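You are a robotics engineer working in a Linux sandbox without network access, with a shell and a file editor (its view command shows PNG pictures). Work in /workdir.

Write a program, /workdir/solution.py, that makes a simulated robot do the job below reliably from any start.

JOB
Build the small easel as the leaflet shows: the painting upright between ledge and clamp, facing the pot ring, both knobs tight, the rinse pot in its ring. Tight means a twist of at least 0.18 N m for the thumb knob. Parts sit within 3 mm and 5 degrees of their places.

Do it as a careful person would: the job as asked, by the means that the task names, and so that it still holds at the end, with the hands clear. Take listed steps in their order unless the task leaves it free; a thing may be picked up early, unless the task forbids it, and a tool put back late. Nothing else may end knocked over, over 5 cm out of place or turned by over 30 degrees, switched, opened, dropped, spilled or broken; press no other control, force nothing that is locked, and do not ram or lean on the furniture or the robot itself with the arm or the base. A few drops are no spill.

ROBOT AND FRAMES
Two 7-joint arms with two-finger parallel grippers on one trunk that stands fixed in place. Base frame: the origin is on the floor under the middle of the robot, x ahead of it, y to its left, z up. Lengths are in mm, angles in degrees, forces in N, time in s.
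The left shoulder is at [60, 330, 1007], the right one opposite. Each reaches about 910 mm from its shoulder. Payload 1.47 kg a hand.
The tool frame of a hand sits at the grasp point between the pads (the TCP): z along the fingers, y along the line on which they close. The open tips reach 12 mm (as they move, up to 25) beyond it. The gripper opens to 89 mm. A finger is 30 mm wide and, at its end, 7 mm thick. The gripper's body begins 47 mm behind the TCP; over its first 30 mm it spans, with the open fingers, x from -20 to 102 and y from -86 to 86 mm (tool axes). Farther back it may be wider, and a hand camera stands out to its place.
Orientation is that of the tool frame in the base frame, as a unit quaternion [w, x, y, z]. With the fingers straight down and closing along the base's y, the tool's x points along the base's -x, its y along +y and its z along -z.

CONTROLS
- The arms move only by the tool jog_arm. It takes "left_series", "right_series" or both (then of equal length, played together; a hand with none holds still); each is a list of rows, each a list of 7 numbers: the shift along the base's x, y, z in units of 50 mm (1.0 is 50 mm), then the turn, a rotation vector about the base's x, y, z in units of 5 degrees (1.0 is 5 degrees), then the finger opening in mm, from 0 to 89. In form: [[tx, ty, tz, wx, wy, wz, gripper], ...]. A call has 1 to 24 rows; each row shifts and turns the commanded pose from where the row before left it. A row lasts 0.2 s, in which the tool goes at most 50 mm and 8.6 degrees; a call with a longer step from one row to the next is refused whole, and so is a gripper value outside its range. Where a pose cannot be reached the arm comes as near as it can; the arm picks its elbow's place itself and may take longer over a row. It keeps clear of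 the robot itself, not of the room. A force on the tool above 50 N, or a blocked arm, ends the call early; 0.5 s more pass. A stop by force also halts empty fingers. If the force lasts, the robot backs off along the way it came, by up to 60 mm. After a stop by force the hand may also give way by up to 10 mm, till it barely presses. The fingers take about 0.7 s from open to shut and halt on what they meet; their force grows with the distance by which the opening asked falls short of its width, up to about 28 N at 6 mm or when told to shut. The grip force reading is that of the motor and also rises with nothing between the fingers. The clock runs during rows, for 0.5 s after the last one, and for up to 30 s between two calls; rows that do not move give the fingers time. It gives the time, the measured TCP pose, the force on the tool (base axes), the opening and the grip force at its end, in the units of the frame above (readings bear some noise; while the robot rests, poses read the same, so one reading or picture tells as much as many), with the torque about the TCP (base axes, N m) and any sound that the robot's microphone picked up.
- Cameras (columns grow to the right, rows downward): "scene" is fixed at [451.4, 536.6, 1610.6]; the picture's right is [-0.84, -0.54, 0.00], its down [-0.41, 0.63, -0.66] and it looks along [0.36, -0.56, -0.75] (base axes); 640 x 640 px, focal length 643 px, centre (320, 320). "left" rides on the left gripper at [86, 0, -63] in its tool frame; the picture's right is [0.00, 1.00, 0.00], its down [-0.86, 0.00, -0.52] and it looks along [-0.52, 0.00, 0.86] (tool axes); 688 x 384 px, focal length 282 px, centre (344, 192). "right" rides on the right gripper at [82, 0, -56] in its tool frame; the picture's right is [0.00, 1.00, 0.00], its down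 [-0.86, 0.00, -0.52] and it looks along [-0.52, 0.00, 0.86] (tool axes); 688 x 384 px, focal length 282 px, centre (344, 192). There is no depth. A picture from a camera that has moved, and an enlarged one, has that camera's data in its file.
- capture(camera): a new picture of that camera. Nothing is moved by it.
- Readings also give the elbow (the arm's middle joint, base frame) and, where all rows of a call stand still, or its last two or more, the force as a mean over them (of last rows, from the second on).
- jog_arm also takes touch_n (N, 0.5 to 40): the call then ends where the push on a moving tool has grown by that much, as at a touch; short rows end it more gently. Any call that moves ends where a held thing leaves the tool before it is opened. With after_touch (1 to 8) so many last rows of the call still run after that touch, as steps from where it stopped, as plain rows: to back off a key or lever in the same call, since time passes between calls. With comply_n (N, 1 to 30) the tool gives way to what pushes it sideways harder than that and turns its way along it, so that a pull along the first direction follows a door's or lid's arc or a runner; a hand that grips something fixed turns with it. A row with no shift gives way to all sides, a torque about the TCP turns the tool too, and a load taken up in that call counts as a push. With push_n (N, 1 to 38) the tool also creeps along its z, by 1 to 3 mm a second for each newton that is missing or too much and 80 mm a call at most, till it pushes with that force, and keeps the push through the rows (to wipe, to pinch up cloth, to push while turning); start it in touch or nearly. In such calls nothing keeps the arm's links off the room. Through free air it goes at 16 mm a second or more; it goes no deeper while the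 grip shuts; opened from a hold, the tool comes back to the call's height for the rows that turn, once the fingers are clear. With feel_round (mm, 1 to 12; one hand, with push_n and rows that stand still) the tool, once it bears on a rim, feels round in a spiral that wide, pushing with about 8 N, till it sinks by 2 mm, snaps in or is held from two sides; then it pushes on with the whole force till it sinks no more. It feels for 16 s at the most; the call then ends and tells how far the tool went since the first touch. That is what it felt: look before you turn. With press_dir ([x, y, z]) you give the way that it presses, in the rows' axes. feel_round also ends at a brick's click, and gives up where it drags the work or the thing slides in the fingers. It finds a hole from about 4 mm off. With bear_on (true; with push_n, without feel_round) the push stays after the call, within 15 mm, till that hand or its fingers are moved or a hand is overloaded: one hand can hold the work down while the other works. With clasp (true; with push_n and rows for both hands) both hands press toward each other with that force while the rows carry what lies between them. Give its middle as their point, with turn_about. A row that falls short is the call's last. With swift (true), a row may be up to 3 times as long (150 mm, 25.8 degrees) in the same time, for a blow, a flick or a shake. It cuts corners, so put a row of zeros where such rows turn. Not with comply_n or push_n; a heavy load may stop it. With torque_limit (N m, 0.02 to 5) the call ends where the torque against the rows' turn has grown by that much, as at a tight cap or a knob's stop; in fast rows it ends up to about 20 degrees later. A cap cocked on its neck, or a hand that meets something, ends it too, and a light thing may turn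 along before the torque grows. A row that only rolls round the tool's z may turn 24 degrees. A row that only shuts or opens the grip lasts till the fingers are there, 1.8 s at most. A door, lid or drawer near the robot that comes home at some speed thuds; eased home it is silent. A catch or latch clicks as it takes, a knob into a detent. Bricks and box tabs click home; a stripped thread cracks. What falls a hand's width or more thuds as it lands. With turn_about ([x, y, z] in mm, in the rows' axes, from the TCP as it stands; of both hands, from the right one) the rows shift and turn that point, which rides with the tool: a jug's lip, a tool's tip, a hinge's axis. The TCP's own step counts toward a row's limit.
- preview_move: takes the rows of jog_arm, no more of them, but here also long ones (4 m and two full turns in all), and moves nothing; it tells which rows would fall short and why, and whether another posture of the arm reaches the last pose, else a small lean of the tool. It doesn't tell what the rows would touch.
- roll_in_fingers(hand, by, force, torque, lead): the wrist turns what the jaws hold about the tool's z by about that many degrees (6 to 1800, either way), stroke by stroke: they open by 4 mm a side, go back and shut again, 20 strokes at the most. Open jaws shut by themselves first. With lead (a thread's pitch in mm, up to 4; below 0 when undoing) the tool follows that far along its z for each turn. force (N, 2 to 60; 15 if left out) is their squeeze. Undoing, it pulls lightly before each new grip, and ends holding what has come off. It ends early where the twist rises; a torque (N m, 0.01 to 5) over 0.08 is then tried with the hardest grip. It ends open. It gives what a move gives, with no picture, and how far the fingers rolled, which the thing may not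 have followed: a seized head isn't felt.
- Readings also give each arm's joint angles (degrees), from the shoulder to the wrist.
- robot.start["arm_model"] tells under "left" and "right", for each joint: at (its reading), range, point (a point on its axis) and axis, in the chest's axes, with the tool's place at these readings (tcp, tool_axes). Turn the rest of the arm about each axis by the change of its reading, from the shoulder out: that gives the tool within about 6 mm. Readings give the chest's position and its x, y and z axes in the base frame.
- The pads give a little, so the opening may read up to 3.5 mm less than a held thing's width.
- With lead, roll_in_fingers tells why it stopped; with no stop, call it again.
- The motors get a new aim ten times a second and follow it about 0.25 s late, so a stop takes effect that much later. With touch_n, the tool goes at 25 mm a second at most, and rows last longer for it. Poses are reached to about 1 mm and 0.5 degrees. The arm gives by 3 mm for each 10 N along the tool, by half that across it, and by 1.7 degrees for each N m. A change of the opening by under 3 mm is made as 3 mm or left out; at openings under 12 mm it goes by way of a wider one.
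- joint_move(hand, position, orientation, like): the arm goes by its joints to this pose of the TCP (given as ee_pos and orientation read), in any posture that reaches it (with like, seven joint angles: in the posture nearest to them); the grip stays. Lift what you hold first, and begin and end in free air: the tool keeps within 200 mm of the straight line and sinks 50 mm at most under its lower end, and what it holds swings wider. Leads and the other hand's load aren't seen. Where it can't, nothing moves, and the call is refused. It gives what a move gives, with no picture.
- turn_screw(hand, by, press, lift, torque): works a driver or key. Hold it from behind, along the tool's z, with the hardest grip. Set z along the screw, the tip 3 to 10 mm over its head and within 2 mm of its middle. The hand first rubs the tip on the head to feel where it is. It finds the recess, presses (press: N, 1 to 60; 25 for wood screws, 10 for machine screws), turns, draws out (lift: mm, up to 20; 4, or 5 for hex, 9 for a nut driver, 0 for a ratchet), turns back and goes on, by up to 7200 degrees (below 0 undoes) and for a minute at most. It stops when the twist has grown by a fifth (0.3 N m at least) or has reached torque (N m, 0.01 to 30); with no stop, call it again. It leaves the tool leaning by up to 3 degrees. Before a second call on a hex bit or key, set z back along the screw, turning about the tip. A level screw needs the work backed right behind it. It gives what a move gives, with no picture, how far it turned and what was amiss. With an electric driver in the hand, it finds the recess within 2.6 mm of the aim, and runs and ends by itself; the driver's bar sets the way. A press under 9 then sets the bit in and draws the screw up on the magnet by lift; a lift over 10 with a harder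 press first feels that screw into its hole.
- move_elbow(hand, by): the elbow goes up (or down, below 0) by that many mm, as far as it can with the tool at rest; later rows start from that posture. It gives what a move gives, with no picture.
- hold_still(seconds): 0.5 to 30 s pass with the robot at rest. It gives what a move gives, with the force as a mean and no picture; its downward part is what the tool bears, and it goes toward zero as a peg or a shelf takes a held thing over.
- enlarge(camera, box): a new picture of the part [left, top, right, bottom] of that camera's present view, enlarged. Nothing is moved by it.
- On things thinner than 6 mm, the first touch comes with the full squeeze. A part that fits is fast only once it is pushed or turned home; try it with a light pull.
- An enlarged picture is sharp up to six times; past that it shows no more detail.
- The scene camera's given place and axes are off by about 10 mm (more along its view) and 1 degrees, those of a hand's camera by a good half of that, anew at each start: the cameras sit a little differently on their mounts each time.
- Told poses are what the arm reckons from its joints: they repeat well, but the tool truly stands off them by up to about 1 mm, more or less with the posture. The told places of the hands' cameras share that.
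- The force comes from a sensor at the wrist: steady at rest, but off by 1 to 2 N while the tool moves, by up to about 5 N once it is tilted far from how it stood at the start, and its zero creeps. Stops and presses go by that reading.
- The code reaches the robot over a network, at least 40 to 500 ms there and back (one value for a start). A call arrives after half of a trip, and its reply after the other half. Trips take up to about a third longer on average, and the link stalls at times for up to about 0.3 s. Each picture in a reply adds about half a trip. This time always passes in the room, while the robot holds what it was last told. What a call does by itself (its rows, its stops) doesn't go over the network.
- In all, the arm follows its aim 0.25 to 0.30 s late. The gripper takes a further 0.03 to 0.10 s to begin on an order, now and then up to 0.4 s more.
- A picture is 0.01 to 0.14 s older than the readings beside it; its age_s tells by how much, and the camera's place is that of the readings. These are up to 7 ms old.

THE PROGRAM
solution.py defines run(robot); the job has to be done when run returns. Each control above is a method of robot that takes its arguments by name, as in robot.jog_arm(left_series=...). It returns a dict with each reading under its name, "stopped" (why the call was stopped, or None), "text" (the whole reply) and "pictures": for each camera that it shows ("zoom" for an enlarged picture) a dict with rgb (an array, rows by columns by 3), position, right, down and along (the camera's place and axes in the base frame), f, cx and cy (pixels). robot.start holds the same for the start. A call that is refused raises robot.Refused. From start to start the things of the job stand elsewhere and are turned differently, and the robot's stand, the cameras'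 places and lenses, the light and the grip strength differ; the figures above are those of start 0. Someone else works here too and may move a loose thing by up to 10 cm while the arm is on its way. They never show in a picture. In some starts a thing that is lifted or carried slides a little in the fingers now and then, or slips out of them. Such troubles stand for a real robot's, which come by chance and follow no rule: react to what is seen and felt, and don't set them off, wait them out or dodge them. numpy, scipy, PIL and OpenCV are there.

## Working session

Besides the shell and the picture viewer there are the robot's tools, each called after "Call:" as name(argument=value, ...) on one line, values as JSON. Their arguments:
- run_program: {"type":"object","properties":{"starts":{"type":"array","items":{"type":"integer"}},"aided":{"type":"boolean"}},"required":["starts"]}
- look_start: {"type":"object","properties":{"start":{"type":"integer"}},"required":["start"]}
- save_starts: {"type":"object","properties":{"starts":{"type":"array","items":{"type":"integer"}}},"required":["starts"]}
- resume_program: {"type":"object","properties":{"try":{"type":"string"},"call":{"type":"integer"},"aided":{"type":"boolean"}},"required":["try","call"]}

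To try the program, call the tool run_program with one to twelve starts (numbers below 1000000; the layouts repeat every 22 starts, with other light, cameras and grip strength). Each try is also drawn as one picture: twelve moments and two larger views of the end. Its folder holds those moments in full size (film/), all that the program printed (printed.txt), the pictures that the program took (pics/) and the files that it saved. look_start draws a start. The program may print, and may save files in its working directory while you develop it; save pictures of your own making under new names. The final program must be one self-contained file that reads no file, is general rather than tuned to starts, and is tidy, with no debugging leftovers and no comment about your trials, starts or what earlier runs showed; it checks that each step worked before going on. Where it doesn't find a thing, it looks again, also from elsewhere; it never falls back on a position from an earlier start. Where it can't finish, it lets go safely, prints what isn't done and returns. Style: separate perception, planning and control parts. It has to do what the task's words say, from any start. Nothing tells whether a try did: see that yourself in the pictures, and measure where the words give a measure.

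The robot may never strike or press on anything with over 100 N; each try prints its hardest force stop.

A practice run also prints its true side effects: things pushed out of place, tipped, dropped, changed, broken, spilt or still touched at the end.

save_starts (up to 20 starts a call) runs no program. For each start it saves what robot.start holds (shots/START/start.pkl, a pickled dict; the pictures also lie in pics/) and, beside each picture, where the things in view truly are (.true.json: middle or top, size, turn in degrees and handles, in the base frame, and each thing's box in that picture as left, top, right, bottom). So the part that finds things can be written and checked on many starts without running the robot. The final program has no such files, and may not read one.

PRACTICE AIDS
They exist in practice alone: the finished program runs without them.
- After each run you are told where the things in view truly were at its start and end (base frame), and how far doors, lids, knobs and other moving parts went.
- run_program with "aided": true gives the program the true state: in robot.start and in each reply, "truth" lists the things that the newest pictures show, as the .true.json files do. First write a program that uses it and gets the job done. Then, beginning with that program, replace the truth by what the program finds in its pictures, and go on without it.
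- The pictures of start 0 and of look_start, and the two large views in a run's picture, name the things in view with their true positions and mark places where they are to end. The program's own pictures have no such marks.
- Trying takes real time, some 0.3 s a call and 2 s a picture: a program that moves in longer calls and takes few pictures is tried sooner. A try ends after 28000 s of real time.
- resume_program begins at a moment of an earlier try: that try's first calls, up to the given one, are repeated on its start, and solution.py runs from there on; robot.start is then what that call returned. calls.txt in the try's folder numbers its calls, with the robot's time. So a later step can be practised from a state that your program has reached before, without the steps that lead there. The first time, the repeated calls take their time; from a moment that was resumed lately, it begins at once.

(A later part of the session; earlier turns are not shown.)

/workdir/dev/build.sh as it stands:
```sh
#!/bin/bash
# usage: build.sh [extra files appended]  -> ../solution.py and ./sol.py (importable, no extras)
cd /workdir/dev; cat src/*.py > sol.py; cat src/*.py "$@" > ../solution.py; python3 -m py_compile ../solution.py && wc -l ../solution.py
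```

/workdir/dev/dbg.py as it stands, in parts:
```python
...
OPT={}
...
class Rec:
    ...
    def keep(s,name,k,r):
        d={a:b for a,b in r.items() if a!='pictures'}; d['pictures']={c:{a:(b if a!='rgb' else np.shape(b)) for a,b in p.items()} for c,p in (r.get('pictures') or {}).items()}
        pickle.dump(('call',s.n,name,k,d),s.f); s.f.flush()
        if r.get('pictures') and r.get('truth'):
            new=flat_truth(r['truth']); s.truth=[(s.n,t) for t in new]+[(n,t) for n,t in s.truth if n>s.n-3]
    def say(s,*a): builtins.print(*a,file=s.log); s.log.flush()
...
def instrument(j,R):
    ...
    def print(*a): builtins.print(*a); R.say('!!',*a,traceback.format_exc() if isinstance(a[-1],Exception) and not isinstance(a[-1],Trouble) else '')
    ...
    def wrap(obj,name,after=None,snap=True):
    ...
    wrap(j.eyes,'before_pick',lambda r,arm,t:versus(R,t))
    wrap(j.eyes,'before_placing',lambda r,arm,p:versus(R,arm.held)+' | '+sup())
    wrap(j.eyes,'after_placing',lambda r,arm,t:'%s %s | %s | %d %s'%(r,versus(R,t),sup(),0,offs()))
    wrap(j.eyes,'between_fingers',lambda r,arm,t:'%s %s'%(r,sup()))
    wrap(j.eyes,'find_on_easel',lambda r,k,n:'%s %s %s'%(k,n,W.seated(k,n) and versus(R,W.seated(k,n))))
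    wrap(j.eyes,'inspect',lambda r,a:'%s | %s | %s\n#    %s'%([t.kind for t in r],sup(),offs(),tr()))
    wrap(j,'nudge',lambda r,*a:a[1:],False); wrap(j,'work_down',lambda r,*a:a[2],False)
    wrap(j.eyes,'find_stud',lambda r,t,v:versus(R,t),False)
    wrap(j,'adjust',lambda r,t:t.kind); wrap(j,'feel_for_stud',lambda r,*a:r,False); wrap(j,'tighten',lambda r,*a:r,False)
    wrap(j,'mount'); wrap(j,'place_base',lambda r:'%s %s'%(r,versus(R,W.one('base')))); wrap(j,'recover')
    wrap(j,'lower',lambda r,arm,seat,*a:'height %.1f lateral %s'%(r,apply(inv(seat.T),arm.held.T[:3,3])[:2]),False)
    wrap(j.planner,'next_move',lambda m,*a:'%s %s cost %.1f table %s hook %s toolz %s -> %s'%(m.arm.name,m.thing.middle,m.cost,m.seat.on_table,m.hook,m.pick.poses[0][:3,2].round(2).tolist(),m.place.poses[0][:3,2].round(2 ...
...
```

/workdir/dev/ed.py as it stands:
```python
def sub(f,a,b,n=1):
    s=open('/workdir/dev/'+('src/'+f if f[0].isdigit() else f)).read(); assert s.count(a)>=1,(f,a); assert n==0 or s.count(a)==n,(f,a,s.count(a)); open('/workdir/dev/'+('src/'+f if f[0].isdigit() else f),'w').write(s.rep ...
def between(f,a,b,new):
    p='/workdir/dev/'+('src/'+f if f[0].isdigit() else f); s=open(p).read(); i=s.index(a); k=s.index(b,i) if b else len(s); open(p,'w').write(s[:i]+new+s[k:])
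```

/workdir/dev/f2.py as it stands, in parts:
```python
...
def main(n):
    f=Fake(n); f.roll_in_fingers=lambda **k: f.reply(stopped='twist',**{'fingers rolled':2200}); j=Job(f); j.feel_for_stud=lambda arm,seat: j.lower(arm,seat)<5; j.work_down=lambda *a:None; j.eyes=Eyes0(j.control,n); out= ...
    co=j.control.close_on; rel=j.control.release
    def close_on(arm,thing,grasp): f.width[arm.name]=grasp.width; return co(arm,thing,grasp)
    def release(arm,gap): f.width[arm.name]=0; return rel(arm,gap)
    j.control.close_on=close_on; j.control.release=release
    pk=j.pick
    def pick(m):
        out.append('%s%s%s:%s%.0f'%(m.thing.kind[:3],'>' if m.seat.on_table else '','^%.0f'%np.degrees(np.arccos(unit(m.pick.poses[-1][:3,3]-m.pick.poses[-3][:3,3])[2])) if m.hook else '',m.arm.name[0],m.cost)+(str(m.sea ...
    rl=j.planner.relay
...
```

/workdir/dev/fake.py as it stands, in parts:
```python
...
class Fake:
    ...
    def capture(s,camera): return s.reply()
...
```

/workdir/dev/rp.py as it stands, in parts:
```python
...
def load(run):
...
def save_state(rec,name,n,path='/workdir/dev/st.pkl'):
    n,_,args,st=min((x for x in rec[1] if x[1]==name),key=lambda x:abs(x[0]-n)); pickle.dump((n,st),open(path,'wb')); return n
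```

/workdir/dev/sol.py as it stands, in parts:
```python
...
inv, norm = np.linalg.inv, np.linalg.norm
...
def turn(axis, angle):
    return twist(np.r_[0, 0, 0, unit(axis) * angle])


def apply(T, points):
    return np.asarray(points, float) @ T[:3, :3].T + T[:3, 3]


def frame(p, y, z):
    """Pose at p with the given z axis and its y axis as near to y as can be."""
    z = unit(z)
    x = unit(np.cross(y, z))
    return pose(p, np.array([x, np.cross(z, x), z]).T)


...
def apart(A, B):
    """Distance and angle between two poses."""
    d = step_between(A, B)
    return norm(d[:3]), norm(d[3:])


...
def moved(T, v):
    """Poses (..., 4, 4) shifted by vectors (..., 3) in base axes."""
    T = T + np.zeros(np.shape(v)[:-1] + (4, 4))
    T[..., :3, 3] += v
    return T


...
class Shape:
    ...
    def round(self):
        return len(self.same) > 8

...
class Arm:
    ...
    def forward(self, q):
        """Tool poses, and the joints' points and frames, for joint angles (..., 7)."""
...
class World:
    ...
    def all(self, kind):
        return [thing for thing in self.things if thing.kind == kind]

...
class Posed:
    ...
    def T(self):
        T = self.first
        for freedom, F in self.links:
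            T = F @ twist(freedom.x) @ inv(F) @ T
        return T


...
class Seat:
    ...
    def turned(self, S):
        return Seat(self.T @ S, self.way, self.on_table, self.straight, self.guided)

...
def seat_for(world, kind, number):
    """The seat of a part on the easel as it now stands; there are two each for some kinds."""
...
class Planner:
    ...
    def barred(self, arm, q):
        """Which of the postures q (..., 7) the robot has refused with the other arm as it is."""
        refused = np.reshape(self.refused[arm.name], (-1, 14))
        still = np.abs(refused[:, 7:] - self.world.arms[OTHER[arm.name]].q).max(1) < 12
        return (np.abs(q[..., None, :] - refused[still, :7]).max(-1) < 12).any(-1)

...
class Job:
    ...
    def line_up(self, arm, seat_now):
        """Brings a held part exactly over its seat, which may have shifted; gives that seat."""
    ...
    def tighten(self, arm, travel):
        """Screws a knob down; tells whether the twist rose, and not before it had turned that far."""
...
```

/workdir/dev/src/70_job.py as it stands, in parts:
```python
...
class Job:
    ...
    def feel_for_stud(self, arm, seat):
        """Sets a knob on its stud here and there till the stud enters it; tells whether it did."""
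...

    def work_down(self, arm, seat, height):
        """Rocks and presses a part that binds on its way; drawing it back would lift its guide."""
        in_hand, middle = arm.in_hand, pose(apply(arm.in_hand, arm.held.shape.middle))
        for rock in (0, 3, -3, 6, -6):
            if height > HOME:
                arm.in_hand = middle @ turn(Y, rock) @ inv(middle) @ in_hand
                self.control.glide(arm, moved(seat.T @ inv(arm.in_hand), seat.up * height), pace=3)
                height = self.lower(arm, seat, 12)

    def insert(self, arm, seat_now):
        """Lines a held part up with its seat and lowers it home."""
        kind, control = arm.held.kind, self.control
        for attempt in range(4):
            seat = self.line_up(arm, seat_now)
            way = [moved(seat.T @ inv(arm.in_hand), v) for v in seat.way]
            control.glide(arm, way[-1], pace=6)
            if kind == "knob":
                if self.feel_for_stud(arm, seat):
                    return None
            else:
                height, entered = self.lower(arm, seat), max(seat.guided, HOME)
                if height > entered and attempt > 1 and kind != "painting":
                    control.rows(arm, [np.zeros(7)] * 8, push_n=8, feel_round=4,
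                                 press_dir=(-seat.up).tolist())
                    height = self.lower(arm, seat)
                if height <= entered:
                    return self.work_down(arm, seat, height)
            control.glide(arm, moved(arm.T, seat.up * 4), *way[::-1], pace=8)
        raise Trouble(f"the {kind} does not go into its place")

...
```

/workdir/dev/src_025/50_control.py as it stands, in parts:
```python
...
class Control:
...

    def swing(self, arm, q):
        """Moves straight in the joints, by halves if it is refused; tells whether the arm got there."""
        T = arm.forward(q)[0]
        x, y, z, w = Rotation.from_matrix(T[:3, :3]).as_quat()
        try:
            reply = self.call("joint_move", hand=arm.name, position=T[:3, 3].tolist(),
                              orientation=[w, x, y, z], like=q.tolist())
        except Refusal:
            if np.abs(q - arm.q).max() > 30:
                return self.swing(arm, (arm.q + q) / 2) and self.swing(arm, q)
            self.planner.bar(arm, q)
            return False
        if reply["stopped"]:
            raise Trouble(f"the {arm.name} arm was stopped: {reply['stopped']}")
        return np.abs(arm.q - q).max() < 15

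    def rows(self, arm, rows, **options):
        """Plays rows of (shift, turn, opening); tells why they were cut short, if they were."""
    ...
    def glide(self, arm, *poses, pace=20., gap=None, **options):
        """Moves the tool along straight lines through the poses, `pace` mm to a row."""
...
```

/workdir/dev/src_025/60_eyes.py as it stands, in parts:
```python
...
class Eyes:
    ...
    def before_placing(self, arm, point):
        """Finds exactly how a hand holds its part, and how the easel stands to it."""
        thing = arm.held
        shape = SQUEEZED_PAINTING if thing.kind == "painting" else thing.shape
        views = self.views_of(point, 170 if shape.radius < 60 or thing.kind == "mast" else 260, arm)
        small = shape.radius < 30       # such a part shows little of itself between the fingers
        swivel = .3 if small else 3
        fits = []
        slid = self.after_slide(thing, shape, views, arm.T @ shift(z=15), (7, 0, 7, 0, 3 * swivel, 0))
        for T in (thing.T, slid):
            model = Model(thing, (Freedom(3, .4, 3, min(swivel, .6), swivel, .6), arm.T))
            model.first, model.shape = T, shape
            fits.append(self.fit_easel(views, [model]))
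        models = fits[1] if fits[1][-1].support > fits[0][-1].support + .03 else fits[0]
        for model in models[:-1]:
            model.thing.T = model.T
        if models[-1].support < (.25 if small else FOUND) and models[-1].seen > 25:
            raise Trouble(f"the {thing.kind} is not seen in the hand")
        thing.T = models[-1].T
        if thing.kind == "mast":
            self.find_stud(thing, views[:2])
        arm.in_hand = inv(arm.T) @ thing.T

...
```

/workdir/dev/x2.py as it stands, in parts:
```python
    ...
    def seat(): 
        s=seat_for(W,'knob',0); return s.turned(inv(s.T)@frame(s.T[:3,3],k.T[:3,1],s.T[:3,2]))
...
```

```bash
cd /workdir/dev; grep -l "turn_about" *.py; cat x3.py | head -60; ls ../runs | grep 017; grep -E "^(#|!!)" ../runs/017*/log.txt | cut -c1-220 | head -60
```

```text
x2.py
OPT['resume']='/workdir/dev/st.pkl'
def main(j):
    W,c,R=j.world,j.control,j.control.robot
    def tell(tag):
        r=c.call('capture',camera='scene'); tr={t['name']:t for t in flat_truth(r['truth'])}
        b=tr.get('easel base') or tell.b; tell.b=b; B=shift(*b['centre'][:2],740)@turn(Z,b['yaw'])@MAST_FRAME
        R.say('#',tag,b['centre'],b['yaw'],*['%s %s %s %s'%(k[-5:],tr[k]['tilt'],apply(inv(B),tr[k]['centre']).round(1),tr[k]['foot_top_z']) for k in('canvas clamp','balloon painting','head rail') if k in tr])
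    def press(arm,before,on,way,over=2.5,touch=2.5):
        c.glide(arm,before,pace=15); c.glide(arm,moved(on,-7*way),pace=10)
        c.glide(arm,moved(on,over*way),pace=1,touch_n=touch); R.say('#  reached',(arm.T[:3,3]-on[:3,3])@way,arm.force)
        c.glide(arm,moved(on,-4*way),pace=1); c.glide(arm,before,pace=10)
    def do(spots,way,tag,**k):
        arm,r=j.planner.nudging(spots,way); c.grip(arm,0); c.go(arm,r.postures[0],j.planner.route_balls(arm,r,0))
        for i in range(len(spots)):
            press(arm,r.poses[2*i],r.poses[2*i+1],way,**k); tell(tag+str(i))
    C,P,L=(seat_for(W,k,0).T for k in('clamp','painting','rail')); y=C[:3,1]
    tell('start')
    for cycle in range(4):
        do([apply(C,(0,-31.7,9)),apply(P,(0,-7,100))],y,'square')
        c.call('hold_still',seconds=30 if cycle==0 else 3); tell('waited')
        do([apply(L,(0,13,8))],-y,'rock',over=(2,4,6,6)[cycle],touch=3)
OPT['main']=main
017_start0
# next_move left [645.5 235.  749. ] cost 1.6 table False hook None toolz [0.0, -0.0, -1.0] -> [0.08, -0.17, -0.98] cpu 1.3
# before_pick knob [645.6 234.9 748.9] err [-0.4 -0.1 -0.1] yaw 0.0/-103.0 tilt 0.0/0 cpu 0.8
!! the knob could not be gripped
# next_move left [645.6 234.9 748.9] cost 1.6 table False hook None toolz [0.0, 0.0, -1.0] -> [0.08, -0.17, -0.98] cpu 1.0
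# before_pick knob [597.2 269.5 749. ] err [-0.8  0.5 -0. ] yaw -0.0/-103.0 tilt 0.0/0 cpu 0.9
!! the knob lies elsewhere
# next_move left [597.2 269.5 749. ] cost 1.6 table False hook None toolz [0.0, -0.0, -1.0] -> [0.08, -0.17, -0.98] cpu 1.0
# before_pick knob [597.9 268.6 748.9] err [-0.1 -0.4 -0.1] yaw 0.0/-103.0 tilt 0.0/0 cpu 0.8
## q [27.8 29.1 -1.6 63.7  7.8 78.7 98. ]
# before_placing knob [ 624.8    9.3 1046.7] err [-0.2 -0.7 -0.3] yaw 72.1/-30.0 tilt 10.0/11 | bas:0.91/195 cla:0.94/258 led:1.00/217 pai:0.91/121 mas:0.82/104 rai:0.95/262 mas:0.89/109 spa:1.00/22 spa:1.00/19 kno:0.71/
# before_placing knob [ 624.9    9.4 1047.1] err [-0.1 -0.6  0.1] yaw 72.1/-30.0 tilt 10.2/11 | bas:0.93/195 cla:0.91/259 led:1.00/218 pai:0.89/121 mas:0.80/111 rai:0.94/262 mas:0.84/107 spa:0.95/21 spa:1.00/19 kno:0.72/
## (4, 0) ([2.37, -3.09, 7.79], array([ 0.8, -0.3,  0.9])) pushed [2.56, -3.31, 7.71] [0.5 0.1 4.3] 28.9
## (4, 0) pull False [2.83, -3.33, 8.54] [ 0.9 -0.3  0. ] 28.9
## (2.5, 0) ([1.67, -1.91, 7.79], array([0.9, 0. , 1. ])) pushed [1.69, -1.54, 7.66] [0.6 0.6 5.5] 28.9
## (2.5, 0) pull False [1.41, -1.26, 8.17] [ 1.  -0.1 -0.1] 28.9
## (-2.5, 0) ([-2.19, 1.18, 8.06], array([0.4, 0.3, 0.8])) pushed [-2.21, 1.24, 7.89] [0.3 0.9 4.4] 28.9
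## (-2.5, 0) pull False [-1.25, 1.84, 8.79] [ 0.8 -0.2 -0.2] 28.9
## (0, 2.5) ([1.34, 1.65, 8.03], array([ 0.5, -0.1,  0.7])) pushed [0.84, 0.84, 7.82] [0.6 0.9 4.9] 28.9
## (0, 2.5) pull False [1.59, 2.03, 8.6] [ 0.6 -0.2 -0.1] 28.9
## (0, -2.5) ([-1.6, -2.38, 7.98], array([0.6, 0.1, 0.8])) pushed [-1.98, -2.61, 7.81] [0.3 0.6 4.8] 28.9
## (0, -2.5) pull False [-1.95, -1.62, 9.8] [0.8 0.  0.2] 28.9
## (1.5, 0) ([0.41, -1.14, 8.03], array([0.8, 0.2, 0.8])) pushed [1.11, -1.73, 7.68] [0.5 0.8 4.6] 28.9
## (1.5, 0) pull False [0.19, -1.12, 8.69] [ 0.9  0.1 -0.3] 28.9
## (-1.5, 0) ([-0.28, 0.37, 4.89], array([0.8, 0.2, 0.6])) pushed [-0.77, 0.24, 4.81] [-0.2  1.1  5.1] 28.9
## (-1.5, 0) pull False [-0.73, 0.82, 5.11] [ 1.2 -0.9 -1.8] 28.9
## (0, 1.5) ([0.23, 1.29, 8.16], array([ 0.8, -0.2,  1.3])) pushed [0.98, 0.35, 7.88] [0.5 0.4 4.7] 28.9
## (0, 1.5) pull False [1.44, 1.55, 9.22] [ 0.6 -0.2 -0.1] 28.9
## (0, -1.5) ([-1.6, -1.69, 8.1], array([ 0.7, -0.1,  0.3])) pushed [-1.22, -1.86, 8.04] [0.4 0.5 4.8] 28.9
## (0, -1.5) pull False [-2.08, -1.0, 8.33] [ 1.  -0.2 -0.2] 28.9
## (0, 0) ([0.09, -0.44, 5.01], array([ 1. , -0.2,  0.9])) pushed [0.37, -0.32, 4.97] [0.2 0.4 5.1] 28.9
## (0, 0) pull False [0.25, -0.28, 5.05] [ 1.  -0.6 -1. ] 28.9
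## rolled 45 [1.04, -0.01, 4.71] [-0.2  0.5  3.3] 28.5 [23.  29.4  5.5 67.6  5.3 74.5 53.5]
## 0 pull False [0.99, -0.02, 5.1] [ 0.8 -0.7 -2.5] 28.5
## rolled 90 [0.16, 0.55, 4.45] [1.  1.1 3.5] 28.5 [18.6 30.2 12.4 66.8  1.7 75.1 10.4]
## 1 pull False [-0.44, 0.96, 4.88] [ 1.8 -0.3 -3.5] 28.5
## rolled 135 [1.03, 0.1, 4.17] [1.1 0.6 4. ] 28.5 [ 14.9  32.4  19.2  63.9  -3.   77.4 -32.3]
## 2 pull False [0.29, -0.51, 4.59] [ 1.8 -0.3 -2.5] 28.5
## rolled 180 [-0.14, 0.74, 4.13] [0.7 1.1 3.9] 27.7 [ 11.7  33.1  25.6  64.1  -8.7  77.7 -73.9]
## 3 pull False [0.08, 0.01, 4.82] [ 1.6 -0.5 -2.4] 27.7
## rolled 225 [0.04, 1.09, 3.92] [0.6 0.2 4. ] 27.7 [   7.2   32.9   32.7   66.6  -13.4   76.1 -116.4]
## 4 pull False [0.37, 0.3, 5.07] [ 1.2 -1.  -1.6] 27.7
# before_placing knob [ 625.7    4.1 1023.6] err [-0.3  0.1 -1.4] yaw -153.3/95.0 tilt 9.8/10 | bas:0.84/162 cla:0.95/181 led:0.99/115 pai:0.85/78 mas:0.68/73 rai:0.82/182 mas:0.94/41 spa:0.95/21 spa:1.00/19 kno:0.52/50 
```

```bash
cd /workdir; for f in runs/02[2-5]_start*/log.txt; do echo $f; awk '/== mount knob/{f=1; s=""} f&&/^# lower/{s=s" "$4} f&&/feel_for_stud/{print "   ",s,$3; s=""} f&&/roll_/{n++; if(n<0)print} /mount pot/{f=0}' $f; done 2>/dev/null | paste -sd' ' | sed 's#runs/#\n#g' | cut -c1-200
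```

```text
022_start26/log.txt      9.8 10.0 6.9 True      9.9 9.9 6.9 True 
022_start37/log.txt      0.8 7.9 7.8 7.8 7.7 7.5 7.7 7.9 7.9 4.8 True      10.6 10.6 10.4 10.4 7.5 True 
022_start42/log.txt      8.5 8.7 5.7 True      10.1 9.9 10.1 9.9 10.1 9.9 10.0 6.7 True 
022_start43/log.txt      8.3 5.4 True      10.6 7.2 True 
023_start22/log.txt 
023_start27/log.txt 
023_start28/log.txt 
023_start33/log.txt 
024_start46/log.txt      9.5 6.4 True      9.9 7.0 True 
024_start52/log.txt      8.9 9.1 9.1 9.0 9.1 6.4 True      9.4 6.7 True 
024_start55/log.txt      7.3 7.3 4.3 True      9.3 9.2 9.5 6.4 True 
024_start58/log.txt      9.3 6.2 True      7.8 4.5 True 
025_start50/log.txt      9.7 9.7 6.9 True      10.1 10.2 10.2 10.4 10.2 10.3 7.7 True 
025_start51/log.txt      9.5 6.4 True      9.4 6.2 True 
025_start53/log.txt      8.3 5.2 True      9.4 6.7 True 
025_start54/log.txt      8.5 5.6 True      9.3 6.1 True 
025_start57/log.txt      8.6 5.7 True      9.5 6.4 True 
025_start60/log.txt      8.5 5.3 True      10.7 7.4 True 
025_start61/log.txt      7.9 5.0 True      10.7 7.7 True 
025_start62/log.txt      9.3 6.2 True      9.6 6.7 True
```

```bash
cd /workdir; grep -n -B12 -A3 "no free way" runs/025_start57/log.txt | cut -c1-220; grep -h -o "dq[0-9]*" runs/02[2-5]_start*/log.txt | sed 's/dq//' | sort -n | uniq -c | paste -sd' '; grep -h -A3 -B1 REFUSED runs/025_start60/log.txt | cut -c1-260 | head -40
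```

```text
210-  148 jog_a l (6, [0.5, 0.3, 54.5, 0.0, 0.1, 0.2, 0.0])   t=219 p [586.7, 236.4, 827.1] F [-0.3, -0.4, -0.2] g 28.0  
211-  149 joint l [ -5.   7.   4. 108.  53.  47.  60.] dq0 t=221 p [664.3, 241.1, 1051.0] F [-0.3, -0.6, -0.1] g 28.0  
212-  150 joint l [ 29.  -2.   3. 118.  53.  35. 105.] dq16 t=224 p [523.2, -34.4, 1069.2] F [-0.1, -0.4, -0.3] g 28.0  
213-  151 joint l [ 29.  -2.   3. 118.  53.  35. 105.] dq16 t=225 p [523.0, -34.5, 1069.1] F [-0.2, -0.5, -0.4] g 28.0  
214-  152 joint l [ 29.  -2.   3. 118.  53.  35. 105.] dq16 t=226 p [523.0, -34.5, 1069.1] F [-0.1, -0.5, -0.3] g 28.0  
215-  153 joint l [ 29.  -2.   3. 118.  53.  35. 105.] dq16 t=228 p [523.1, -34.5, 1069.1] F [-0.2, -0.5, -0.4] g 28.0  
216-  154 joint r [-10. -20.  -0. 118.   0.  57.  -0.] dq0 t=230 p [525.4, -412.0, 1134.5] F [0.0, 0.0, -0.1] g 30.0  
217-  155 joint r [-10. -20.   0. 125.   0.  50.   0.] dq0 t=231 p [526.1, -411.6, 1095.0] F [0.0, 0.1, -0.5] g 30.0  
218-  156 joint l [ 29.  -2.   3. 118.  53.  35. 105.] dq16 t=232 p [523.0, -34.5, 1069.1] F [-0.2, -0.5, -0.3] g 28.0  
219-  157 joint l [ 29.  -2.   3. 118.  53.  35. 105.] dq16 t=234 p [523.0, -34.5, 1069.1] F [-0.1, -0.6, -0.4] g 28.0  
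220-  158 joint l [ 29.  -2.   3. 118.  53.  35. 105.] dq16 t=235 p [523.0, -34.5, 1069.1] F [-0.1, -0.6, -0.4] g 28.0  
221-  159 joint l [ 29.  -2.   3. 118.  53.  35. 105.] dq16 t=236 p [523.0, -34.5, 1069.1] F [-0.2, -0.5, -0.4] g 28.0  
222:!! Trouble: no free way for the left arm 
223-== recover spacer 1 call 159 t=236
224-== find_missing None call 159 t=236
225-# find_missing [] cpu 0.0
    631 0     889 1     390 2     152 3      58 4      21 5      21 6      14 7       5 8       3 9       4 10       1 11       2 13       1 14       1 15       8 16       1 29       1 30       1 59       1 74
  88 jog_a r (6, [-0.3, 0.1, 54.4, -0.3, -0.3, -0.1, 0.0])   t=161 p [711.5, -262.4, 823.6] F [0.7, 0.2, -0.8] g 16.0  
  REFUSED joint_move [ -10.1   42.1    7.1   82.1   59.7  105.1 -129.7] [ 573.7 -145.5  968.7] it found no way there; nothing moved
  89 joint r [ -3.  44.   4.  79.  29.  82. -59.] dq2 t=164 p [611.8, -201.7, 842.2] F [0.2, -0.1, -0.6] g 16.0  
  90 joint r [ -10.   42.    7.   82.   60.  105. -130.] dq2 t=166 p [573.8, -145.3, 968.8] F [0.4, -0.8, -0.5] g 16.0  
  91 joint r [  -5.   37.    9.   94.   63.   96. -132.] dq2 t=167 p [540.5, -74.6, 953.7] F [0.2, -0.9, -0.2] g 16.0  
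--
  364 joint l [ 39.  11.  29.  85. -34.  56. -32.] dq2 t=898 p [396.7, -219.3, 1178.2] F [-0.1, 0.4, -1.1] g 43.3  
  REFUSED joint_move [ 62.7  26.3  19.4  93.3 -77.3  94.5  80. ] [ 400.9 -152.4 1044.2] it found no way there; nothing moved
  365 joint l [ 50.  19.  25.  89. -56.  76.  24.] dq1 t=902 p [402.7, -177.7, 1071.4] F [0.4, 0.0, -1.5] g 43.3  
  REFUSED joint_move [ 62.7  26.3  19.4  93.3 -77.3  94.5  80. ] [ 400.9 -152.4 1044.2] it found no way there; nothing moved
  366 joint l [ 57.  22.  22.  91. -67.  85.  52.] dq1 t=903 p [404.7, -160.8, 1048.9] F [1.0, -0.6, -2.1] g 43.3  
  REFUSED joint_move [ 62.7  26.3  19.4  93.3 -77.3  94.5  80. ] [ 400.9 -152.4 1044.2] it found no way there; nothing moved
  367 joint r [ -85.   -2.   65.  105.   51.   88. -108.] dq5 t=906 p [541.2, -296.9, 1114.8] F [0.4, -1.0, -0.3] g 0.0  
  368 enlarge right
  369 enlarge scene
```

```bash
cd /workdir/dev; cat src/45_ways.py; sed -n 62,122p src/40_planning.py
```

```text
    def room(self, arm, q):
        """The least gap that an arm and its load have in the postures q (n, 7)."""
        hand = carried(arm.forward(q)[0], arm.load_balls())
        balls = np.concatenate([arm.link_balls(q)[:, 3:], hand], 1)
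        other = self.world.arms[OTHER[arm.name]].balls()
        return np.minimum(clearance(balls, self.world.boxes()),
                          gap_between(balls[:, balls[0, :, 3] > 7], other[other[:, 3] > 7]) - 15)

    def via_postures(self, arm, ends, extra):
        """Postures to pass through: round both ends, along the tool's straight line, and by chance."""
        found = []
        for q in ends:
            T = arm.forward(q)[0]
            inward = unit((arm.shoulder - T[:3, 3]) * [1, 1, 0])
            for v in (Z, Z + inward, inward + Z / 3, -T[:3, 2]):
                at = np.array([q])
                for distance in (40, 80, 130, 190, 260):
                    at, arrived = arm.follow(at, moved(T, unit(v) * distance))
                    if not arrived[0]:
                        break
                    found.append(at[0])
            found += [q + np.array([0, -lift, 0, bend, 0, wrist, 0])
                      for lift in (15, 30, 45) for bend in (-10, 15) for wrist in (0, lift - bend)]
        mix = self.chance.uniform(0, 1, (extra, 1)) + self.chance.normal(0, .25, (extra, 7))
        found += list(ends[0] + (ends[1] - ends[0]) * mix + self.chance.normal(0, 16, (extra, 7))
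                      + [0, -8, 0, 0, 0, 0, 0])
        A, B = arm.forward(np.array(ends))[0]
        marks = [(t, Z * lift) for t in (.2, .35, .5, .65, .8) for lift in (10, 50, 110, 190)]
        marks += [(t, self.chance.uniform((-200, -200, 0), (100, 200, 0)) + Z * self.chance.exponential(90))
                  for t in self.chance.uniform(0, 1, extra)]
        for t, aside in marks:
            q = arm.inverse(moved(blend(A, B, t), aside))
            found += list(q[np.argsort(norm(q - ends[0] - (ends[1] - ends[0]) * t, axis=1))[:1]])
        q = np.array(found)
        q = q[((q > JOINT_LOW + 5) & (q < JOINT_HIGH - 5)).all(1) & (q[:, 5] < 118)
              & (q[:, 3] > 32) & (q[:, 3] < 150) & ~self.barred(arm, q)]
        return q[self.room(arm, q) > 15]

    def leg_cost(self, arm, a, b, margin):
        """What a straight move in the joints costs beyond its length; infinite if it is not free."""
        for spacing in (9, 1.5):
            t = np.linspace(0, 1, int(np.abs(b - a).max() / spacing) + 3)[:, None]
            q = a + (b - a) * t
            T = arm.forward(q)[0]
            p, room = T[:, :3, 3], self.room(arm, q)
            wanted = np.minimum(margin, np.minimum(room[0] - 2 + .15 * norm(p - p[0], axis=1),
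                                                   room[-1] - 2 + .15 * norm(p - p[-1], axis=1)))
            if ((room < wanted).any() or p[:, 2].min() < min(p[0, 2], p[-1, 2]) - 40
                    or norm(p - p[0] - (p[-1] - p[0]) * t, axis=1).max() > 180
                    or self.barred(arm, q[np.abs(q - a).max(1) > 15]).any()):
                return np.inf
        cost = 2 * max(0, 30 - np.percentile(room, 30))
        if arm.held:    # should it slip, it is to land on the table, and from no great height
            load = (T @ arm.in_hand @ np.r_[arm.held.shape.middle, 1])[:, :3]
            outside = np.maximum(0, self.world.table_edge + 60 + (load[:, 2] - TABLE_Z) / 6 - load[:, 0])
            cost += outside.mean() * np.abs(b - a).max() / 15 + outside.max() / 2
            cost += .5 * max(0, load[:, 2].max() - max(load[0, 2], load[-1, 2]))
            cost += 3 * max(0, 10 - q[:, 5].min())
            if arm.held.kind in LEVEL:
                cost += 300 * max(0, .9 - (T @ arm.in_hand)[:, 2, 2].min())
        return cost

    def way(self, arm, goal):
        """Postures that lead from where the arm is to the goal by free straight moves, or None."""
        for extra, margin in ((20, 22), (60, 18), (160, 12)):
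            q = np.vstack([arm.q, goal, self.via_postures(arm, [arm.q, goal], extra)])
            weights = 45 + norm((q[:, None] - q) * [1, 1, .8, .8, .5, .5, .3], axis=-1)
            checked = np.eye(len(q), dtype=bool)
            while True:
                spent = (checked.sum() - len(q)) / (2 * (250 + 5 * extra))
                guessed = np.where(checked, weights, weights * (1 + 3 * spent) if spent < 1 else np.inf)
                before = dijkstra(np.where(np.isfinite(guessed), guessed, 0), indices=0,
                                  return_predecessors=True)[1]
                if before[1] < 0:
                    break
                nodes = [1]
                while nodes[0]:
                    nodes.insert(0, before[nodes[0]])
                legs = [(i, j) for i, j in zip(nodes, nodes[1:]) if not checked[i, j]]
                if not legs:
                    return q[nodes[1:]]
                for i, j in legs:
                    weights[i, j] = weights[j, i] = weights[i, j] + self.leg_cost(arm, q[i], q[j], margin)
                    checked[i, j] = checked[j, i] = True
        return None

    def escape(self, arm):
        """The shift that best takes a hand away from what is close round it, or None if it is free."""
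        boxes, balls, back = self.world.boxes(), arm.load_balls(), -arm.T[:3, 2]
        if clearance(carried(arm.T, balls), boxes) > 15:
            return None

        def worth(v):
            poses = moved(arm.T, np.outer((.2, .45, .7, 1), v))
            gaps = clearance(carried(poses, balls), boxes)
            return gaps[-1] + 10 * np.minimum(gaps, 0).sum() - min(stretch_cost(arm, poses[-1]), 200)
        return max(60 * unit([back, back + Z, Z, unit(back * [1, 1, 0]) + Z / 2]), key=worth)

    def aiming(self, arm, target, toward, distance, roll=0., dip=20.):
        """The tool pose whose camera sees the target from that side, `dip` off the tool's axis."""
        z = -unit(toward)
        up = Z if abs(z[2]) < .97 else unit((target - arm.shoulder) * [1, 1, 0])
        R = (frame((0, 0, 0), np.cross(z, up), z) @ turn(Z, roll) @ turn(Y, dip))[:3, :3]
        return pose(target - z * distance - R @ arm.lens[:3, 3], R)

    def route_balls(self, arm, route, gap=FULL_GAP):
        """Balls that cover an arm all along a route."""
        balls = np.concatenate([arm.link_balls(route.postures),
                                carried(route.poses, arm.hand_balls(gap))], 1).reshape(-1, 4)
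        return balls[balls[:, 3] > 7]

    def lookout(self, arm, target, worth, distances=(300,), avoid=None, elevations=(20, 35, 50, 70)):
        """The best posture from which the arm's camera sees the target.

        `worth` rates a camera pose; the arm keeps off the balls `avoid`.
        """
        poses = np.array([self.aiming(arm, target, heading(azimuth) + Z * np.tan(np.radians(elevation)),
                                      distance, roll, dip)
                          for azimuth in range(0, 360, 20) for elevation in elevations
                          for distance in distances
                          for roll, dip in ((0, 25), (-50, 25), (50, 25), (0, 10))])
        cost, hand = stretch_cost(arm, poses), arm.load_balls()
        poses, cost = poses[cost < 2], cost[cost < 2]
        balls = carried(poses, hand[hand[:, 3] > 7])
        free = clearance(balls, self.world.boxes()) > 40
        if avoid is not None:
            free &= gap_between(balls, avoid) > 45
        rated = sorted(((c / 2 - worth(T @ arm.lens), k) for k, (T, c) in enumerate(zip(poses, cost))
                        if free[k]))
        best = (np.inf, None)
        for guess, k in rated[:60]:
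            if guess > best[0] - .2:
                break
            found = self.chain(arm, [poses[k]], near=arm.q)
            if found and guess + found[1] / 2 < best[0]:
                links = arm.link_balls(found[0][0])
                if avoid is None or gap_between(links, avoid) > 35:
                    best = (guess + found[1] / 2, found[0][0])
        return best[1]

    def watching(self, move):
        """The posture in which the other arm best sees a move's end and is out of its way; or None."""
        arm, seat = move.arm, move.seat
        target, T = entry_of(move.thing, seat), move.place.poses[0]
        hand = np.vstack([carried(T, arm.hand_balls(move.grasp.width)),
                          arm.link_balls(move.place.postures[0])])
        boxes = self.world.solids(without=[move.thing])
        points = target + np.array(list(itertools.product((-25, 0, 25), repeat=3)))
        own = unit(apply(T @ arm.lens, (0, 0, 0)) - target)

        def worth(C):
            v = unit(C[:3, 3] - target)
            return (4 * (1 - hidden(points, C[:3, 3], boxes, hand).mean())
                    + 1.5 * norm(np.cross(v, own)) - 1.5 * abs(v[2] - .45))
        avoid = np.vstack([self.route_balls(arm, move.place), arm.balls()]
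                          + ([self.route_balls(arm, move.pick)] if move.pick else [])
                          + ([np.r_[apply(T, Z * -95), 115]] if seat.straight else []))
        return self.lookout(self.world.arms[OTHER[arm.name]], target, worth, (280, 350), avoid)

    def working_places(self, base):
        """Free places for the base, best first, from which both arms reach all along the masts."""
        others = [thing for thing in self.world.things if thing is not base]
        boxes = [b for thing in others for b in thing.boxes()]
        handles = np.array([np.r_[thing.middle, 8 if thing.shape.radius > 60 else 20]
                            for thing in others if not thing.mounted])
        rim = apply(shift(z=8), [(x, y, 0) for x in np.linspace(-120, 120, 25) for y in (-92, 92)]
                    + [(x, y, 0) for x in (-120, -60, 0, 60, 120) for y in np.linspace(-92, 92, 19)])
        rated = []
        for x, y, yaw in itertools.product(range(575, 636, 10), range(-140, -39, 6), range(0, 31, 5)):
            T = shift(x, y, TABLE_Z) @ turn(Z, yaw)
            edge = apply(T, rim)
            room = box_distances(edge, boxes).min()
            elbow_room = (box_distances(handles[:, :3], base.boxes(T)).min(1) - handles[:, 3]).min()
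            overhang = self.world.table_edge - edge[:, 0].min()
            far_knob = T @ MAST_FRAME @ shift(MAST_X, 4, MAST_TIP + 25) @ turn(X, 179)
            cost = (3 * min(stretch_cost(arm, far_knob) for arm in self.world.arms.values())
                    + ((x - 600) / 15) ** 2 + ((y + 75) / 25) ** 2 + ((yaw - 23) / 8) ** 2
                    + (max(0, 16 - room) / 4) ** 2 + (max(0, 36 - elbow_room) / 5) ** 2
                    + (max(0, overhang - 10) / 12) ** 2)
            if room > 6 and np.isfinite(cost):
                rated.append((cost, T))
        return [T for _, T in sorted(rated, key=lambda place: place[0])]
def first_of(moves):
    return next(filter(None, moves), None)


def spread(points, spacing):
    """Points along a broken line, its corners included."""
    return np.array([points[0]] + [a + (b - a) * t for a, b in zip(points, points[1:]) for t in
                                   np.linspace(0, 1, int(norm(b - a) / spacing) + 2)[1:]])


def padded(balls):
    """Balls with a margin that grows with their size: the fingers are known best."""
    return balls + np.clip(balls[..., 3:] * .3, 1.5, 12) * [0, 0, 0, 1]


def strain(q):
    """How awkward postures are."""
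    beyond = np.maximum(0, np.maximum(EASY_LOW - q, q - EASY_HIGH))
    across = np.maximum(0, q[..., 0] - 55) * (q[..., 1] > -10)     # the elbow is before the chest
    folded = np.maximum(0, 15 - q[..., 5])                          # the wrist is bent backward
    return (((beyond / 13) ** 2).sum(-1) + (across / 20) ** 2 + (folded / 25) ** 2
            + (q[..., 2] / 90) ** 2 + (q[..., 4] / 200) ** 2)


def stretch_cost(arm, T):
    """A quick guess at the strain of tool poses, from the wrist's distance alone."""
    axis = T[..., :3, 2]
    v = arm.shoulder - T[..., :3, 3] + (LINKS[5, 2] + LINKS[6, 2]) * axis
    far = np.hypot((v * axis).sum(-1), norm(np.cross(v, axis), axis=-1) + LINKS[5, 0])
    cost = (np.maximum(far - 600, 0) / 25) ** 2 + (np.maximum(330 - far, 0) / 40) ** 2
    return np.where(far < 646, cost, np.inf)


def grasps_of(shape, arm, grips=None):
    """The ways to hold a part, rated by how much of the pads bears and how far from its middle."""
    grasps = []
    for axis, width, points in grips or shape.grips:
        tip = finger_tip(width)
        around = frame((0, 0, 0), Z if abs(axis[2]) < .9 else X, axis)
        aims = [around[:3, :3] @ heading(angle) for angle in np.arange(0, 360, 7.5)]
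        T = np.array([frame((0, 0, 0), side * axis, aim) for aim in aims for side in (-1, 1)])
        T = np.concatenate([moved(T, point - (tip - depth) * T[:, :3, 2])
                            for point in points for depth in (-11, -8, -4, 0, 4, 8, 13)])
        pads = np.array([(x, 0, tip - z, 0) for x in np.arange(-14, 15, 2)
                         for z in np.arange(1, 32, 2)], float)
        spots = carried(T, pads)[..., :3]
        bears = box_distances(spots, shape.boxes).min(-1) < 0
        count = np.maximum(bears.sum(1), 1)
        lever = norm((spots * bears[..., None]).sum(1) / count[:, None] - shape.middle, axis=1)
        aside = (pads[:, 0] * bears).sum(1) / count
        cost = (1 + (lever / 70) ** 2) * 100 / count + (aside / 8) ** 2
        if shape.round:     # the pads have to bear across the part's axis
            inner = (np.abs(pads[:, 0]) < 11) & (pads[:, 2] < tip - 4)
            count *= (bears & inner & (norm(spots[..., :2], axis=-1) < 1.5)).any(1)
        body = arm.hand_balls(width)
        free = clearance(carried(T, padded(body[body[:, 2] < tip - 45])), shape.boxes) > 0
        grasps += [Grasp(T[k], width, cost[k]) for k in np.flatnonzero(free & (count >= 28))]
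    return grasps


class Planner:
```

```bash
cd /workdir/dev; cat rp.py; cat x2.py | head -40; grep -E "lies elsewhere|could not be gripped|not where" ../runs/025_start50/log.txt | head; ls ../runs/025_start50; tail -5 ../runs/025_start50/calls.txt; sed -n 385,393p ../runs/025_start50/calls.txt | cut -c1-150
```

```text
# replay of recorded tries
import sys,glob,pickle,numpy as np,cv2,time
sys.path.insert(0,'/workdir/dev')
exec(open('/workdir/dev/sol.py').read()+open('/workdir/dev/dbg.py').read())
def load(run):
    d=glob.glob(f'/workdir/runs/{run}')[0]; f=open(d+'/rec.pkl','rb'); calls={}; states=[]
    while True:
        try: x=pickle.load(f)
        except Exception: break
        if x[0]=='call': calls[x[1]]=x[2:]
        else: states.append(x[1:])
    files=sorted(glob.glob(d+'/pics/*.png')); later=[p for p in files if not p.split('/')[-1].startswith('000')]
    need=[(n,c) for n in sorted(calls) if n>min(calls) for c in calls[n][2]['pictures']]
    later=later[-len(need):] if len(later)>len(need) and min(calls)>0 else later
    paths=dict(zip(need,later)); paths.update({(0,c):f'{d}/pics/000_{c}.png' for c in('scene','left','right')})
    return calls,states,paths
class Replay:
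    class Refused(Exception): pass
    def __init__(s,rec,n): s.calls,_,s.paths=rec; s.n=n; s.truth=[]; s.start=s.reply(n) if n==0 else s.calls[n][2]
    def reply(s,n):
        r=dict(s.calls[n][2]); r['pictures']={c:{**p,'rgb':cv2.imread(s.paths[n,c])[...,::-1]} for c,p in r['pictures'].items()}
        if r['pictures'] and r.get('truth'): s.truth=[(n,t) for t in flat_truth(r['truth'])]+[(k,t) for k,t in s.truth if k>n-3]
        return r
    def __getattr__(s,name):
        def call(**k):
            s.n+=1; assert s.calls[s.n][0]==name,(s.n,s.calls[s.n][0],name); return s.reply(s.n)
        return call
def at(rec,name,n):
    """job, robot and arguments at the entry of a recorded method"""
    n,_,args,st=min((x for x in rec[1] if x[1]==name),key=lambda x:abs(x[0]-n))
    R=Replay(rec,n); j=job_from(pickle.loads(pickle.dumps(st)),R)
    return j,R,[j.world.arms[v] if k=='arm' else j.world.things[v] if k=='thing' else [j.world.things[i] for i in v] if k=='things' else v for k,v in args]
def spy(j):
    views=[]; w,c=j.eyes.whole,j.eyes.close_up
    def keep(f):
        def g(*a):
            v=f(*a)
            if v not in views: views.append(v)
            return v
        return g
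    j.eyes.whole,j.eyes.close_up=keep(w),keep(c); return views
def draw(v,things,scale=1):
    im=cv2.resize(v.rgb.astype(np.uint8),None,fx=scale,fy=scale,interpolation=cv2.INTER_CUBIC)
    for t in things:
        scr=[b for o in things if o is not t for b in solids_of(o.shape,o.T)]
        seen=in_sight(v,t.shape,t.T,scr)
        for u in v.project(outline(t.shape.edges[seen],t.T,v.T[:3,3])[0])[0]:
            u=(u+.5)*scale; cv2.circle(im,(int(u[0]),int(u[1])),1,(0,255,0),-1)
    return im
def montage(ims,n,path,size=None):
    if size: ims=[cv2.resize(i,(int(i.shape[1]*size/i.shape[0]),size),interpolation=cv2.INTER_AREA) for i in ims]
    rows=[np.hstack([np.pad(i,((0,max(x.shape[0] for x in ims[k:k+n])-i.shape[0]),(0,0),(0,0))) for i in ims[k:k+n]]) for k in range(0,len(ims),n)]
    W=max(r.shape[1] for r in rows); cv2.imwrite(path,np.vstack([np.pad(r,((0,0),(0,W-r.shape[1]),(0,0))) for r in rows])[...,::-1])
def pics(rec,ns,path='/tmp/a.png',n=3,size=384): montage([cv2.imread(p)[...,::-1] for (k,c),p in rec[2].items() if k in ns],n,path,size)
def save_state(rec,name,n,path='/workdir/dev/st.pkl'):
    n,_,args,st=min((x for x in rec[1] if x[1]==name),key=lambda x:abs(x[0]-n)); pickle.dump((n,st),open(path,'wb')); return n
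OPT['resume']='/workdir/dev/st.pkl'
def main(j):
    R=j.control.robot; c=j.control; W=j.world; arm=W.arms['left']; k=arm.held
    arm.held=None; k.T=shift(645.5,235,740); c.grip(arm,50)
    s0=seat_for(W,'knob',0)
    for _ in range(4):
        move=j.planner.next_move([k],s0); assert move.arm is arm
        try: up=j.pick(move); break
        except Trouble as e: R.say('!!',e)
    c.glide(arm,up,pace=10); c.go(arm,move.place.postures[0],j.planner.route_balls(arm,move.place))
    def seat(): 
        s=seat_for(W,'knob',0); return s.turned(inv(s.T)@frame(s.T[:3,3],k.T[:3,1],s.T[:3,2]))
    def h(): 
        s=seat(); return apply(inv(s.T),k.T[:3,3]).round(2).tolist()
    def roll(by,**o):
        n=int(abs(by)/20)+1
        return c.rows(arm,[np.r_[0,0,0,arm.T[:3,2]*by/n,0]]*n,turn_about=(k.T[:3,3]-arm.T[:3,3]).tolist(),**o)
    def pull(tag):
        a=arm.T; r=c.glide(arm,moved(arm.T,seat().up*5),touch_n=4); R.say('##',tag,'pull',bool(r),h(),arm.force,arm.gap); return bool(r)
    roll(min(0,arm.q[6]-100)); R.say('## q',arm.q)
    for _ in range(2):
        j.eyes.before_placing(arm,entry_of(k,seat())); s=seat()
        c.glide(arm,moved(s.T@inv(arm.in_hand),s.way[0]),pace=6)
    B=W.one('base').T
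    for d in [(4,0),(2.5,0),(-2.5,0),(0,2.5),(0,-2.5),(1.5,0),(-1.5,0),(0,1.5),(0,-1.5),(0,0)]:
        s=seat(); v=B[:3,0]*d[0]+np.cross(s.up,B[:3,0])*d[1]; g=moved(s.T@inv(arm.in_hand),v)
        c.glide(arm,moved(g,s.up*13),pace=4); 
        c.glide(arm,g,touch_n=4,pace=1.5); a=h(),arm.force
        c.rows(arm,[np.zeros(7)]*5,push_n=5,press_dir=(-s.up).tolist())
        R.say('##',d,a,'pushed',h(),arm.force,arm.gap)
        if pull(d): break
    for n in range(5):
        s=seat(); c.glide(arm,s.T@inv(arm.in_hand),touch_n=4,pace=1.5)
        roll(45,push_n=4); R.say('## rolled',45*(n+1),h(),arm.force,arm.gap,arm.q)
        pull(n)
    j.eyes.before_placing(arm,entry_of(k,seat()))
OPT['main']=main
!! Trouble: the spacer is not where it was 
calls.txt
film
film.png
log.txt
pics
printed.txt
rec.pkl
solution.py
564 1161.6 s capture
565 1162.0 s capture
566 1169.0 s joint_move
567 1172.0 s joint_move
568 1173.3 s joint_move
385 798.0 s jog_arm
386 800.0 s jog_arm
387 801.5 s jog_arm
388 803.5 s jog_arm
389 805.0 s jog_arm
390 807.3 s jog_arm
391 828.4 s roll_in_fingers
392 829.8 s jog_arm
393 831.9 s jog_arm
```

```bash
cd /workdir/dev; cat > /tmp/e.py <<'EOF'
from ed import *
sub('70_job.py','''    def work_down(self, arm, seat, height):''','''    def start_thread(self, arm, seat, unloaded):
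        """Turns a knob onto its stud under a light push; a light pull tells whether the thread has caught.

        `unloaded` is the force reading with the knob in the air.
        """
        control, foot = self.control, (arm.held.T[:3, 3] - arm.T[:3, 3]).tolist()
        screwing = np.tile(np.r_[0, 0, 0, -7.5 * seat.up, 0], (22, 1))
        control.rows(arm, screwing, push_n=4, turn_about=foot)
        down = arm.T
        for _ in range(6):      # the mast is loose in its socket, and may come up with the knob
            control.rows(arm, [np.r_[1.2 * seat.up, 0, 0, 0, 0]])
            pull = (unloaded - arm.force) @ seat.up
            if pull > 3:
                break
        if pull > .6:
            control.glide(arm, moved(down, -2 * seat.up), pace=1.5, touch_n=6)
        else:
            control.rows(arm, -screwing, turn_about=foot)
        return pull > .6

    def work_down(self, arm, seat, height):''')
sub('70_job.py','''                if self.feel_for_stud(arm, seat):
                    return None
''','''                unloaded = arm.force
                if self.feel_for_stud(arm, seat) and self.start_thread(arm, seat, unloaded):
                    return None
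''')
sub('60_eyes.py','''(7, 0, 7, 0, 3 * swivel, 0))''','''(7, 0, 7, 0, 0 if small else 9, 0))''')
between('50_control.py','''        for _ in range(4):
            way = []''','''    def swing''','''        for _ in range(4):
            way = [] if np.abs(goal - arm.q).max() < 1 else self.planner.way(arm, goal)
            if way is None:
                break
            if all(self.swing(arm, q) for q in way):
                return True
            if max(apart(arm.T, arm.forward(goal)[0])) < 3 and np.abs(goal - arm.q).max() < 30:
                return True     # the robot chose a posture of its own, close to the one asked
            if self.planner.barred(arm, goal):
                break
        return False

''')
sub('dbg.py',"wrap(j,'tighten',lambda r,*a:r,False)","wrap(j,'tighten',lambda r,*a:r,False); wrap(j,'start_thread',lambda r,*a:r,False)")
sub('f2.py',"j.work_down=lambda *a:None;","j.work_down=lambda *a:None; j.start_thread=lambda *a:True;")
EOF
PYTHONPATH=. python3 /tmp/e.py; ./build.sh dbg.py; sed -n 1,60p src/32_search.py
```

```text
2655 ../solution.py


def some(rows, most):
    picks = np.linspace(0, len(rows) - 1, min(most, len(rows))).round().astype(int)
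    return rows[picks] if isinstance(rows, np.ndarray) else [rows[k] for k in picks]


def paint_match(views, shape, poses, most=40):
    """For poses (n, 4, 4), how well the colours of the shape's lit faces agree with the pictures."""
    skin = shape.skin
    lit = ((skin[:, 3:6] @ poses[0, 2, :3] > .4)
           | np.isin(skin[:, 6], [list(PAINTS).index(paint) for paint in UPRIGHT_PAINTS]))
    skin, R = some(skin[lit], most), poses[:, :3, :3].transpose(0, 2, 1)
    points, normals = skin[:, :3] @ R + poses[:, None, :3, 3], skin[:, 3:6] @ R
    total, count = np.full(len(poses), .3), np.ones(len(poses))
    for view in views if len(skin) else []:
        pixels = view.project(points)[0]
        seen = view.is_free(pixels) & (((view.T[:3, 3] - points) * normals).sum(-1) > 0)
        total += (view.read(view.paint_maps(), skin[:, 6].astype(int), pixels) * seen).sum(1)
        count += seen.sum(1)
    return total / count


def edge_match(views, samples, poses, slack):
    """For poses (n, 4, 4), how well each view's edge samples lie on edges, to `slack` mm."""
    total, count = np.zeros(len(poses)), np.zeros(len(poses))
    for view, edges in zip(views, samples):
        if len(edges):
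            points, tangents, facing = outline(edges, poses, view.T[:3, 3])
            pixels, depth = view.project(points)
            along = view.project(points + tangents)[0] - pixels
            layer = np.round(np.arctan2(along[..., 1], along[..., 0]) * 8 / np.pi).astype(int) % 8
            seen = facing & view.is_free(pixels)
            maps = view.edge_maps(slack * view.f / np.median(depth[:, 0]))
            total += (view.read(maps, layer, pixels) * seen).sum(1) / 255
            count += seen.sum(1)
    return total / (count + .08 * max(map(len, samples)) + 1)


def jittered(poses, axes, pivot, sizes, n, chance):
    """Each pose and n - 1 others near it, shifted along the axes and turned about its pivot."""
    x = chance.normal(size=(len(poses), n, 6)) * sizes
    x[:, 0] = 0
    x, poses = x.reshape(-1, 6), np.repeat(poses, n, 0)
    spot = poses[:, :3, :3] @ pivot + poses[:, :3, 3] + x[:, :3] @ axes.T
    spin = Rotation.from_rotvec(np.radians(x[:, 3:]) @ axes.T).as_matrix()
    poses[:, :3, :3] = spin @ poses[:, :3, :3]
    poses[:, :3, 3] = spot - poses[:, :3, :3] @ pivot
    return poses


def best_apart(poses, scores, pivot, most, distance):
    """The numbers of the best poses that are not alike."""
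    order = np.argsort(-scores)[:40 * most]
    marks = np.c_[poses[order, :3, :3] @ pivot + poses[order, :3, 3],
                  poses[order, :3, :3].reshape(-1, 9) * 25]
    kept, left = [], np.ones(len(order), bool)
    while left.any() and len(kept) < most:
        k = left.argmax()
        kept.append(order[k])
```

```bash
cd /workdir/dev; export OMP_NUM_THREADS=1 OPENBLAS_NUM_THREADS=1; python3 -c "
from rp import *
rec=load('025_start50'); print(save_state(rec,'before_placing',371))"
cat > x5.py <<'EOF'
OPT['resume']='/workdir/dev/st.pkl'
def main(j):
    R=j.control.robot; c=j.control; W=j.world; arm=W.arms['left']; k=arm.held
    def seat_now():
        s=seat_for(W,'knob',1); return s.turned(inv(s.T)@frame(s.T[:3,3],Y0,s.T[:3,2]))
    Y0=k.T[:3,1].copy()
    def h(s): return apply(inv(s.T),k.T[:3,3]).round(2).tolist()
    for tilt,mode in [(0,'none'),(0,'turn'),(2,'none'),(2,'nopush'),(2,'turn'),(-3,'nopush'),(-3,'turn'),(5,'nopush'),(5,'turn'),(0,'real')]:
        s=j.line_up(arm,seat_now); keep=arm.in_hand
        arm.in_hand=keep@turn(inv(keep)[:3,1],tilt)
        way=[moved(s.T@inv(arm.in_hand),v) for v in s.way]
        c.glide(arm,way[-1],pace=6); un=arm.force
        ok=j.feel_for_stud(arm,s); R.say('## tilt',tilt,mode,'entered',ok,h(s))
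        if mode=='real':
            R.say('## real',j.start_thread(arm,s,un),h(s)); R.say('## tight',j.tighten(arm,1800)); break
        if ok:
            foot=(k.T[:3,3]-arm.T[:3,3]).tolist(); scr=np.tile(np.r_[0,0,0,-7.5*s.up*(mode!='none'),0],(22,1))
            c.rows(arm,scr,turn_about=foot,**({} if mode=='nopush' else dict(push_n=4))); down=arm.T; R.say('##   turned',h(s),((un-arm.force)@s.up).round(2),arm.gap)
            out=[]
            for _ in range(6):
                c.rows(arm,[np.r_[1.2*s.up,0,0,0,0]]); p=(un-arm.force)@s.up; out.append((h(s)[2],round(float(p),2)))
                if p>3: break
            R.say('##   pulls',out)
            if p>.6: c.glide(arm,moved(down,-2*s.up),pace=1.5,touch_n=6); R.say('##   back down',h(s),((un-arm.force)@s.up).round(2))
            if mode!='none':
                c.rows(arm,-scr*1.1+np.r_[s.up*.06,0,0,0,0],turn_about=foot); R.say('##   turned back',h(s),((un-arm.force)@s.up).round(2))
                for _ in range(3):
                    c.glide(arm,moved(arm.T,s.up*2)); p=(un-arm.force)@s.up
                    if p>.8: c.rows(arm,-scr[:4],turn_about=foot)
                R.say('##   off',h(s),((un-arm.force)@s.up).round(2))
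        c.glide(arm,moved(arm.T,s.up*4),*way[::-1],pace=8); arm.in_hand=keep
    R.capture(camera='scene')
OPT['main']=main
EOF
./build.sh dbg.py x5.py
```

```text
371
2688 ../solution.py
```

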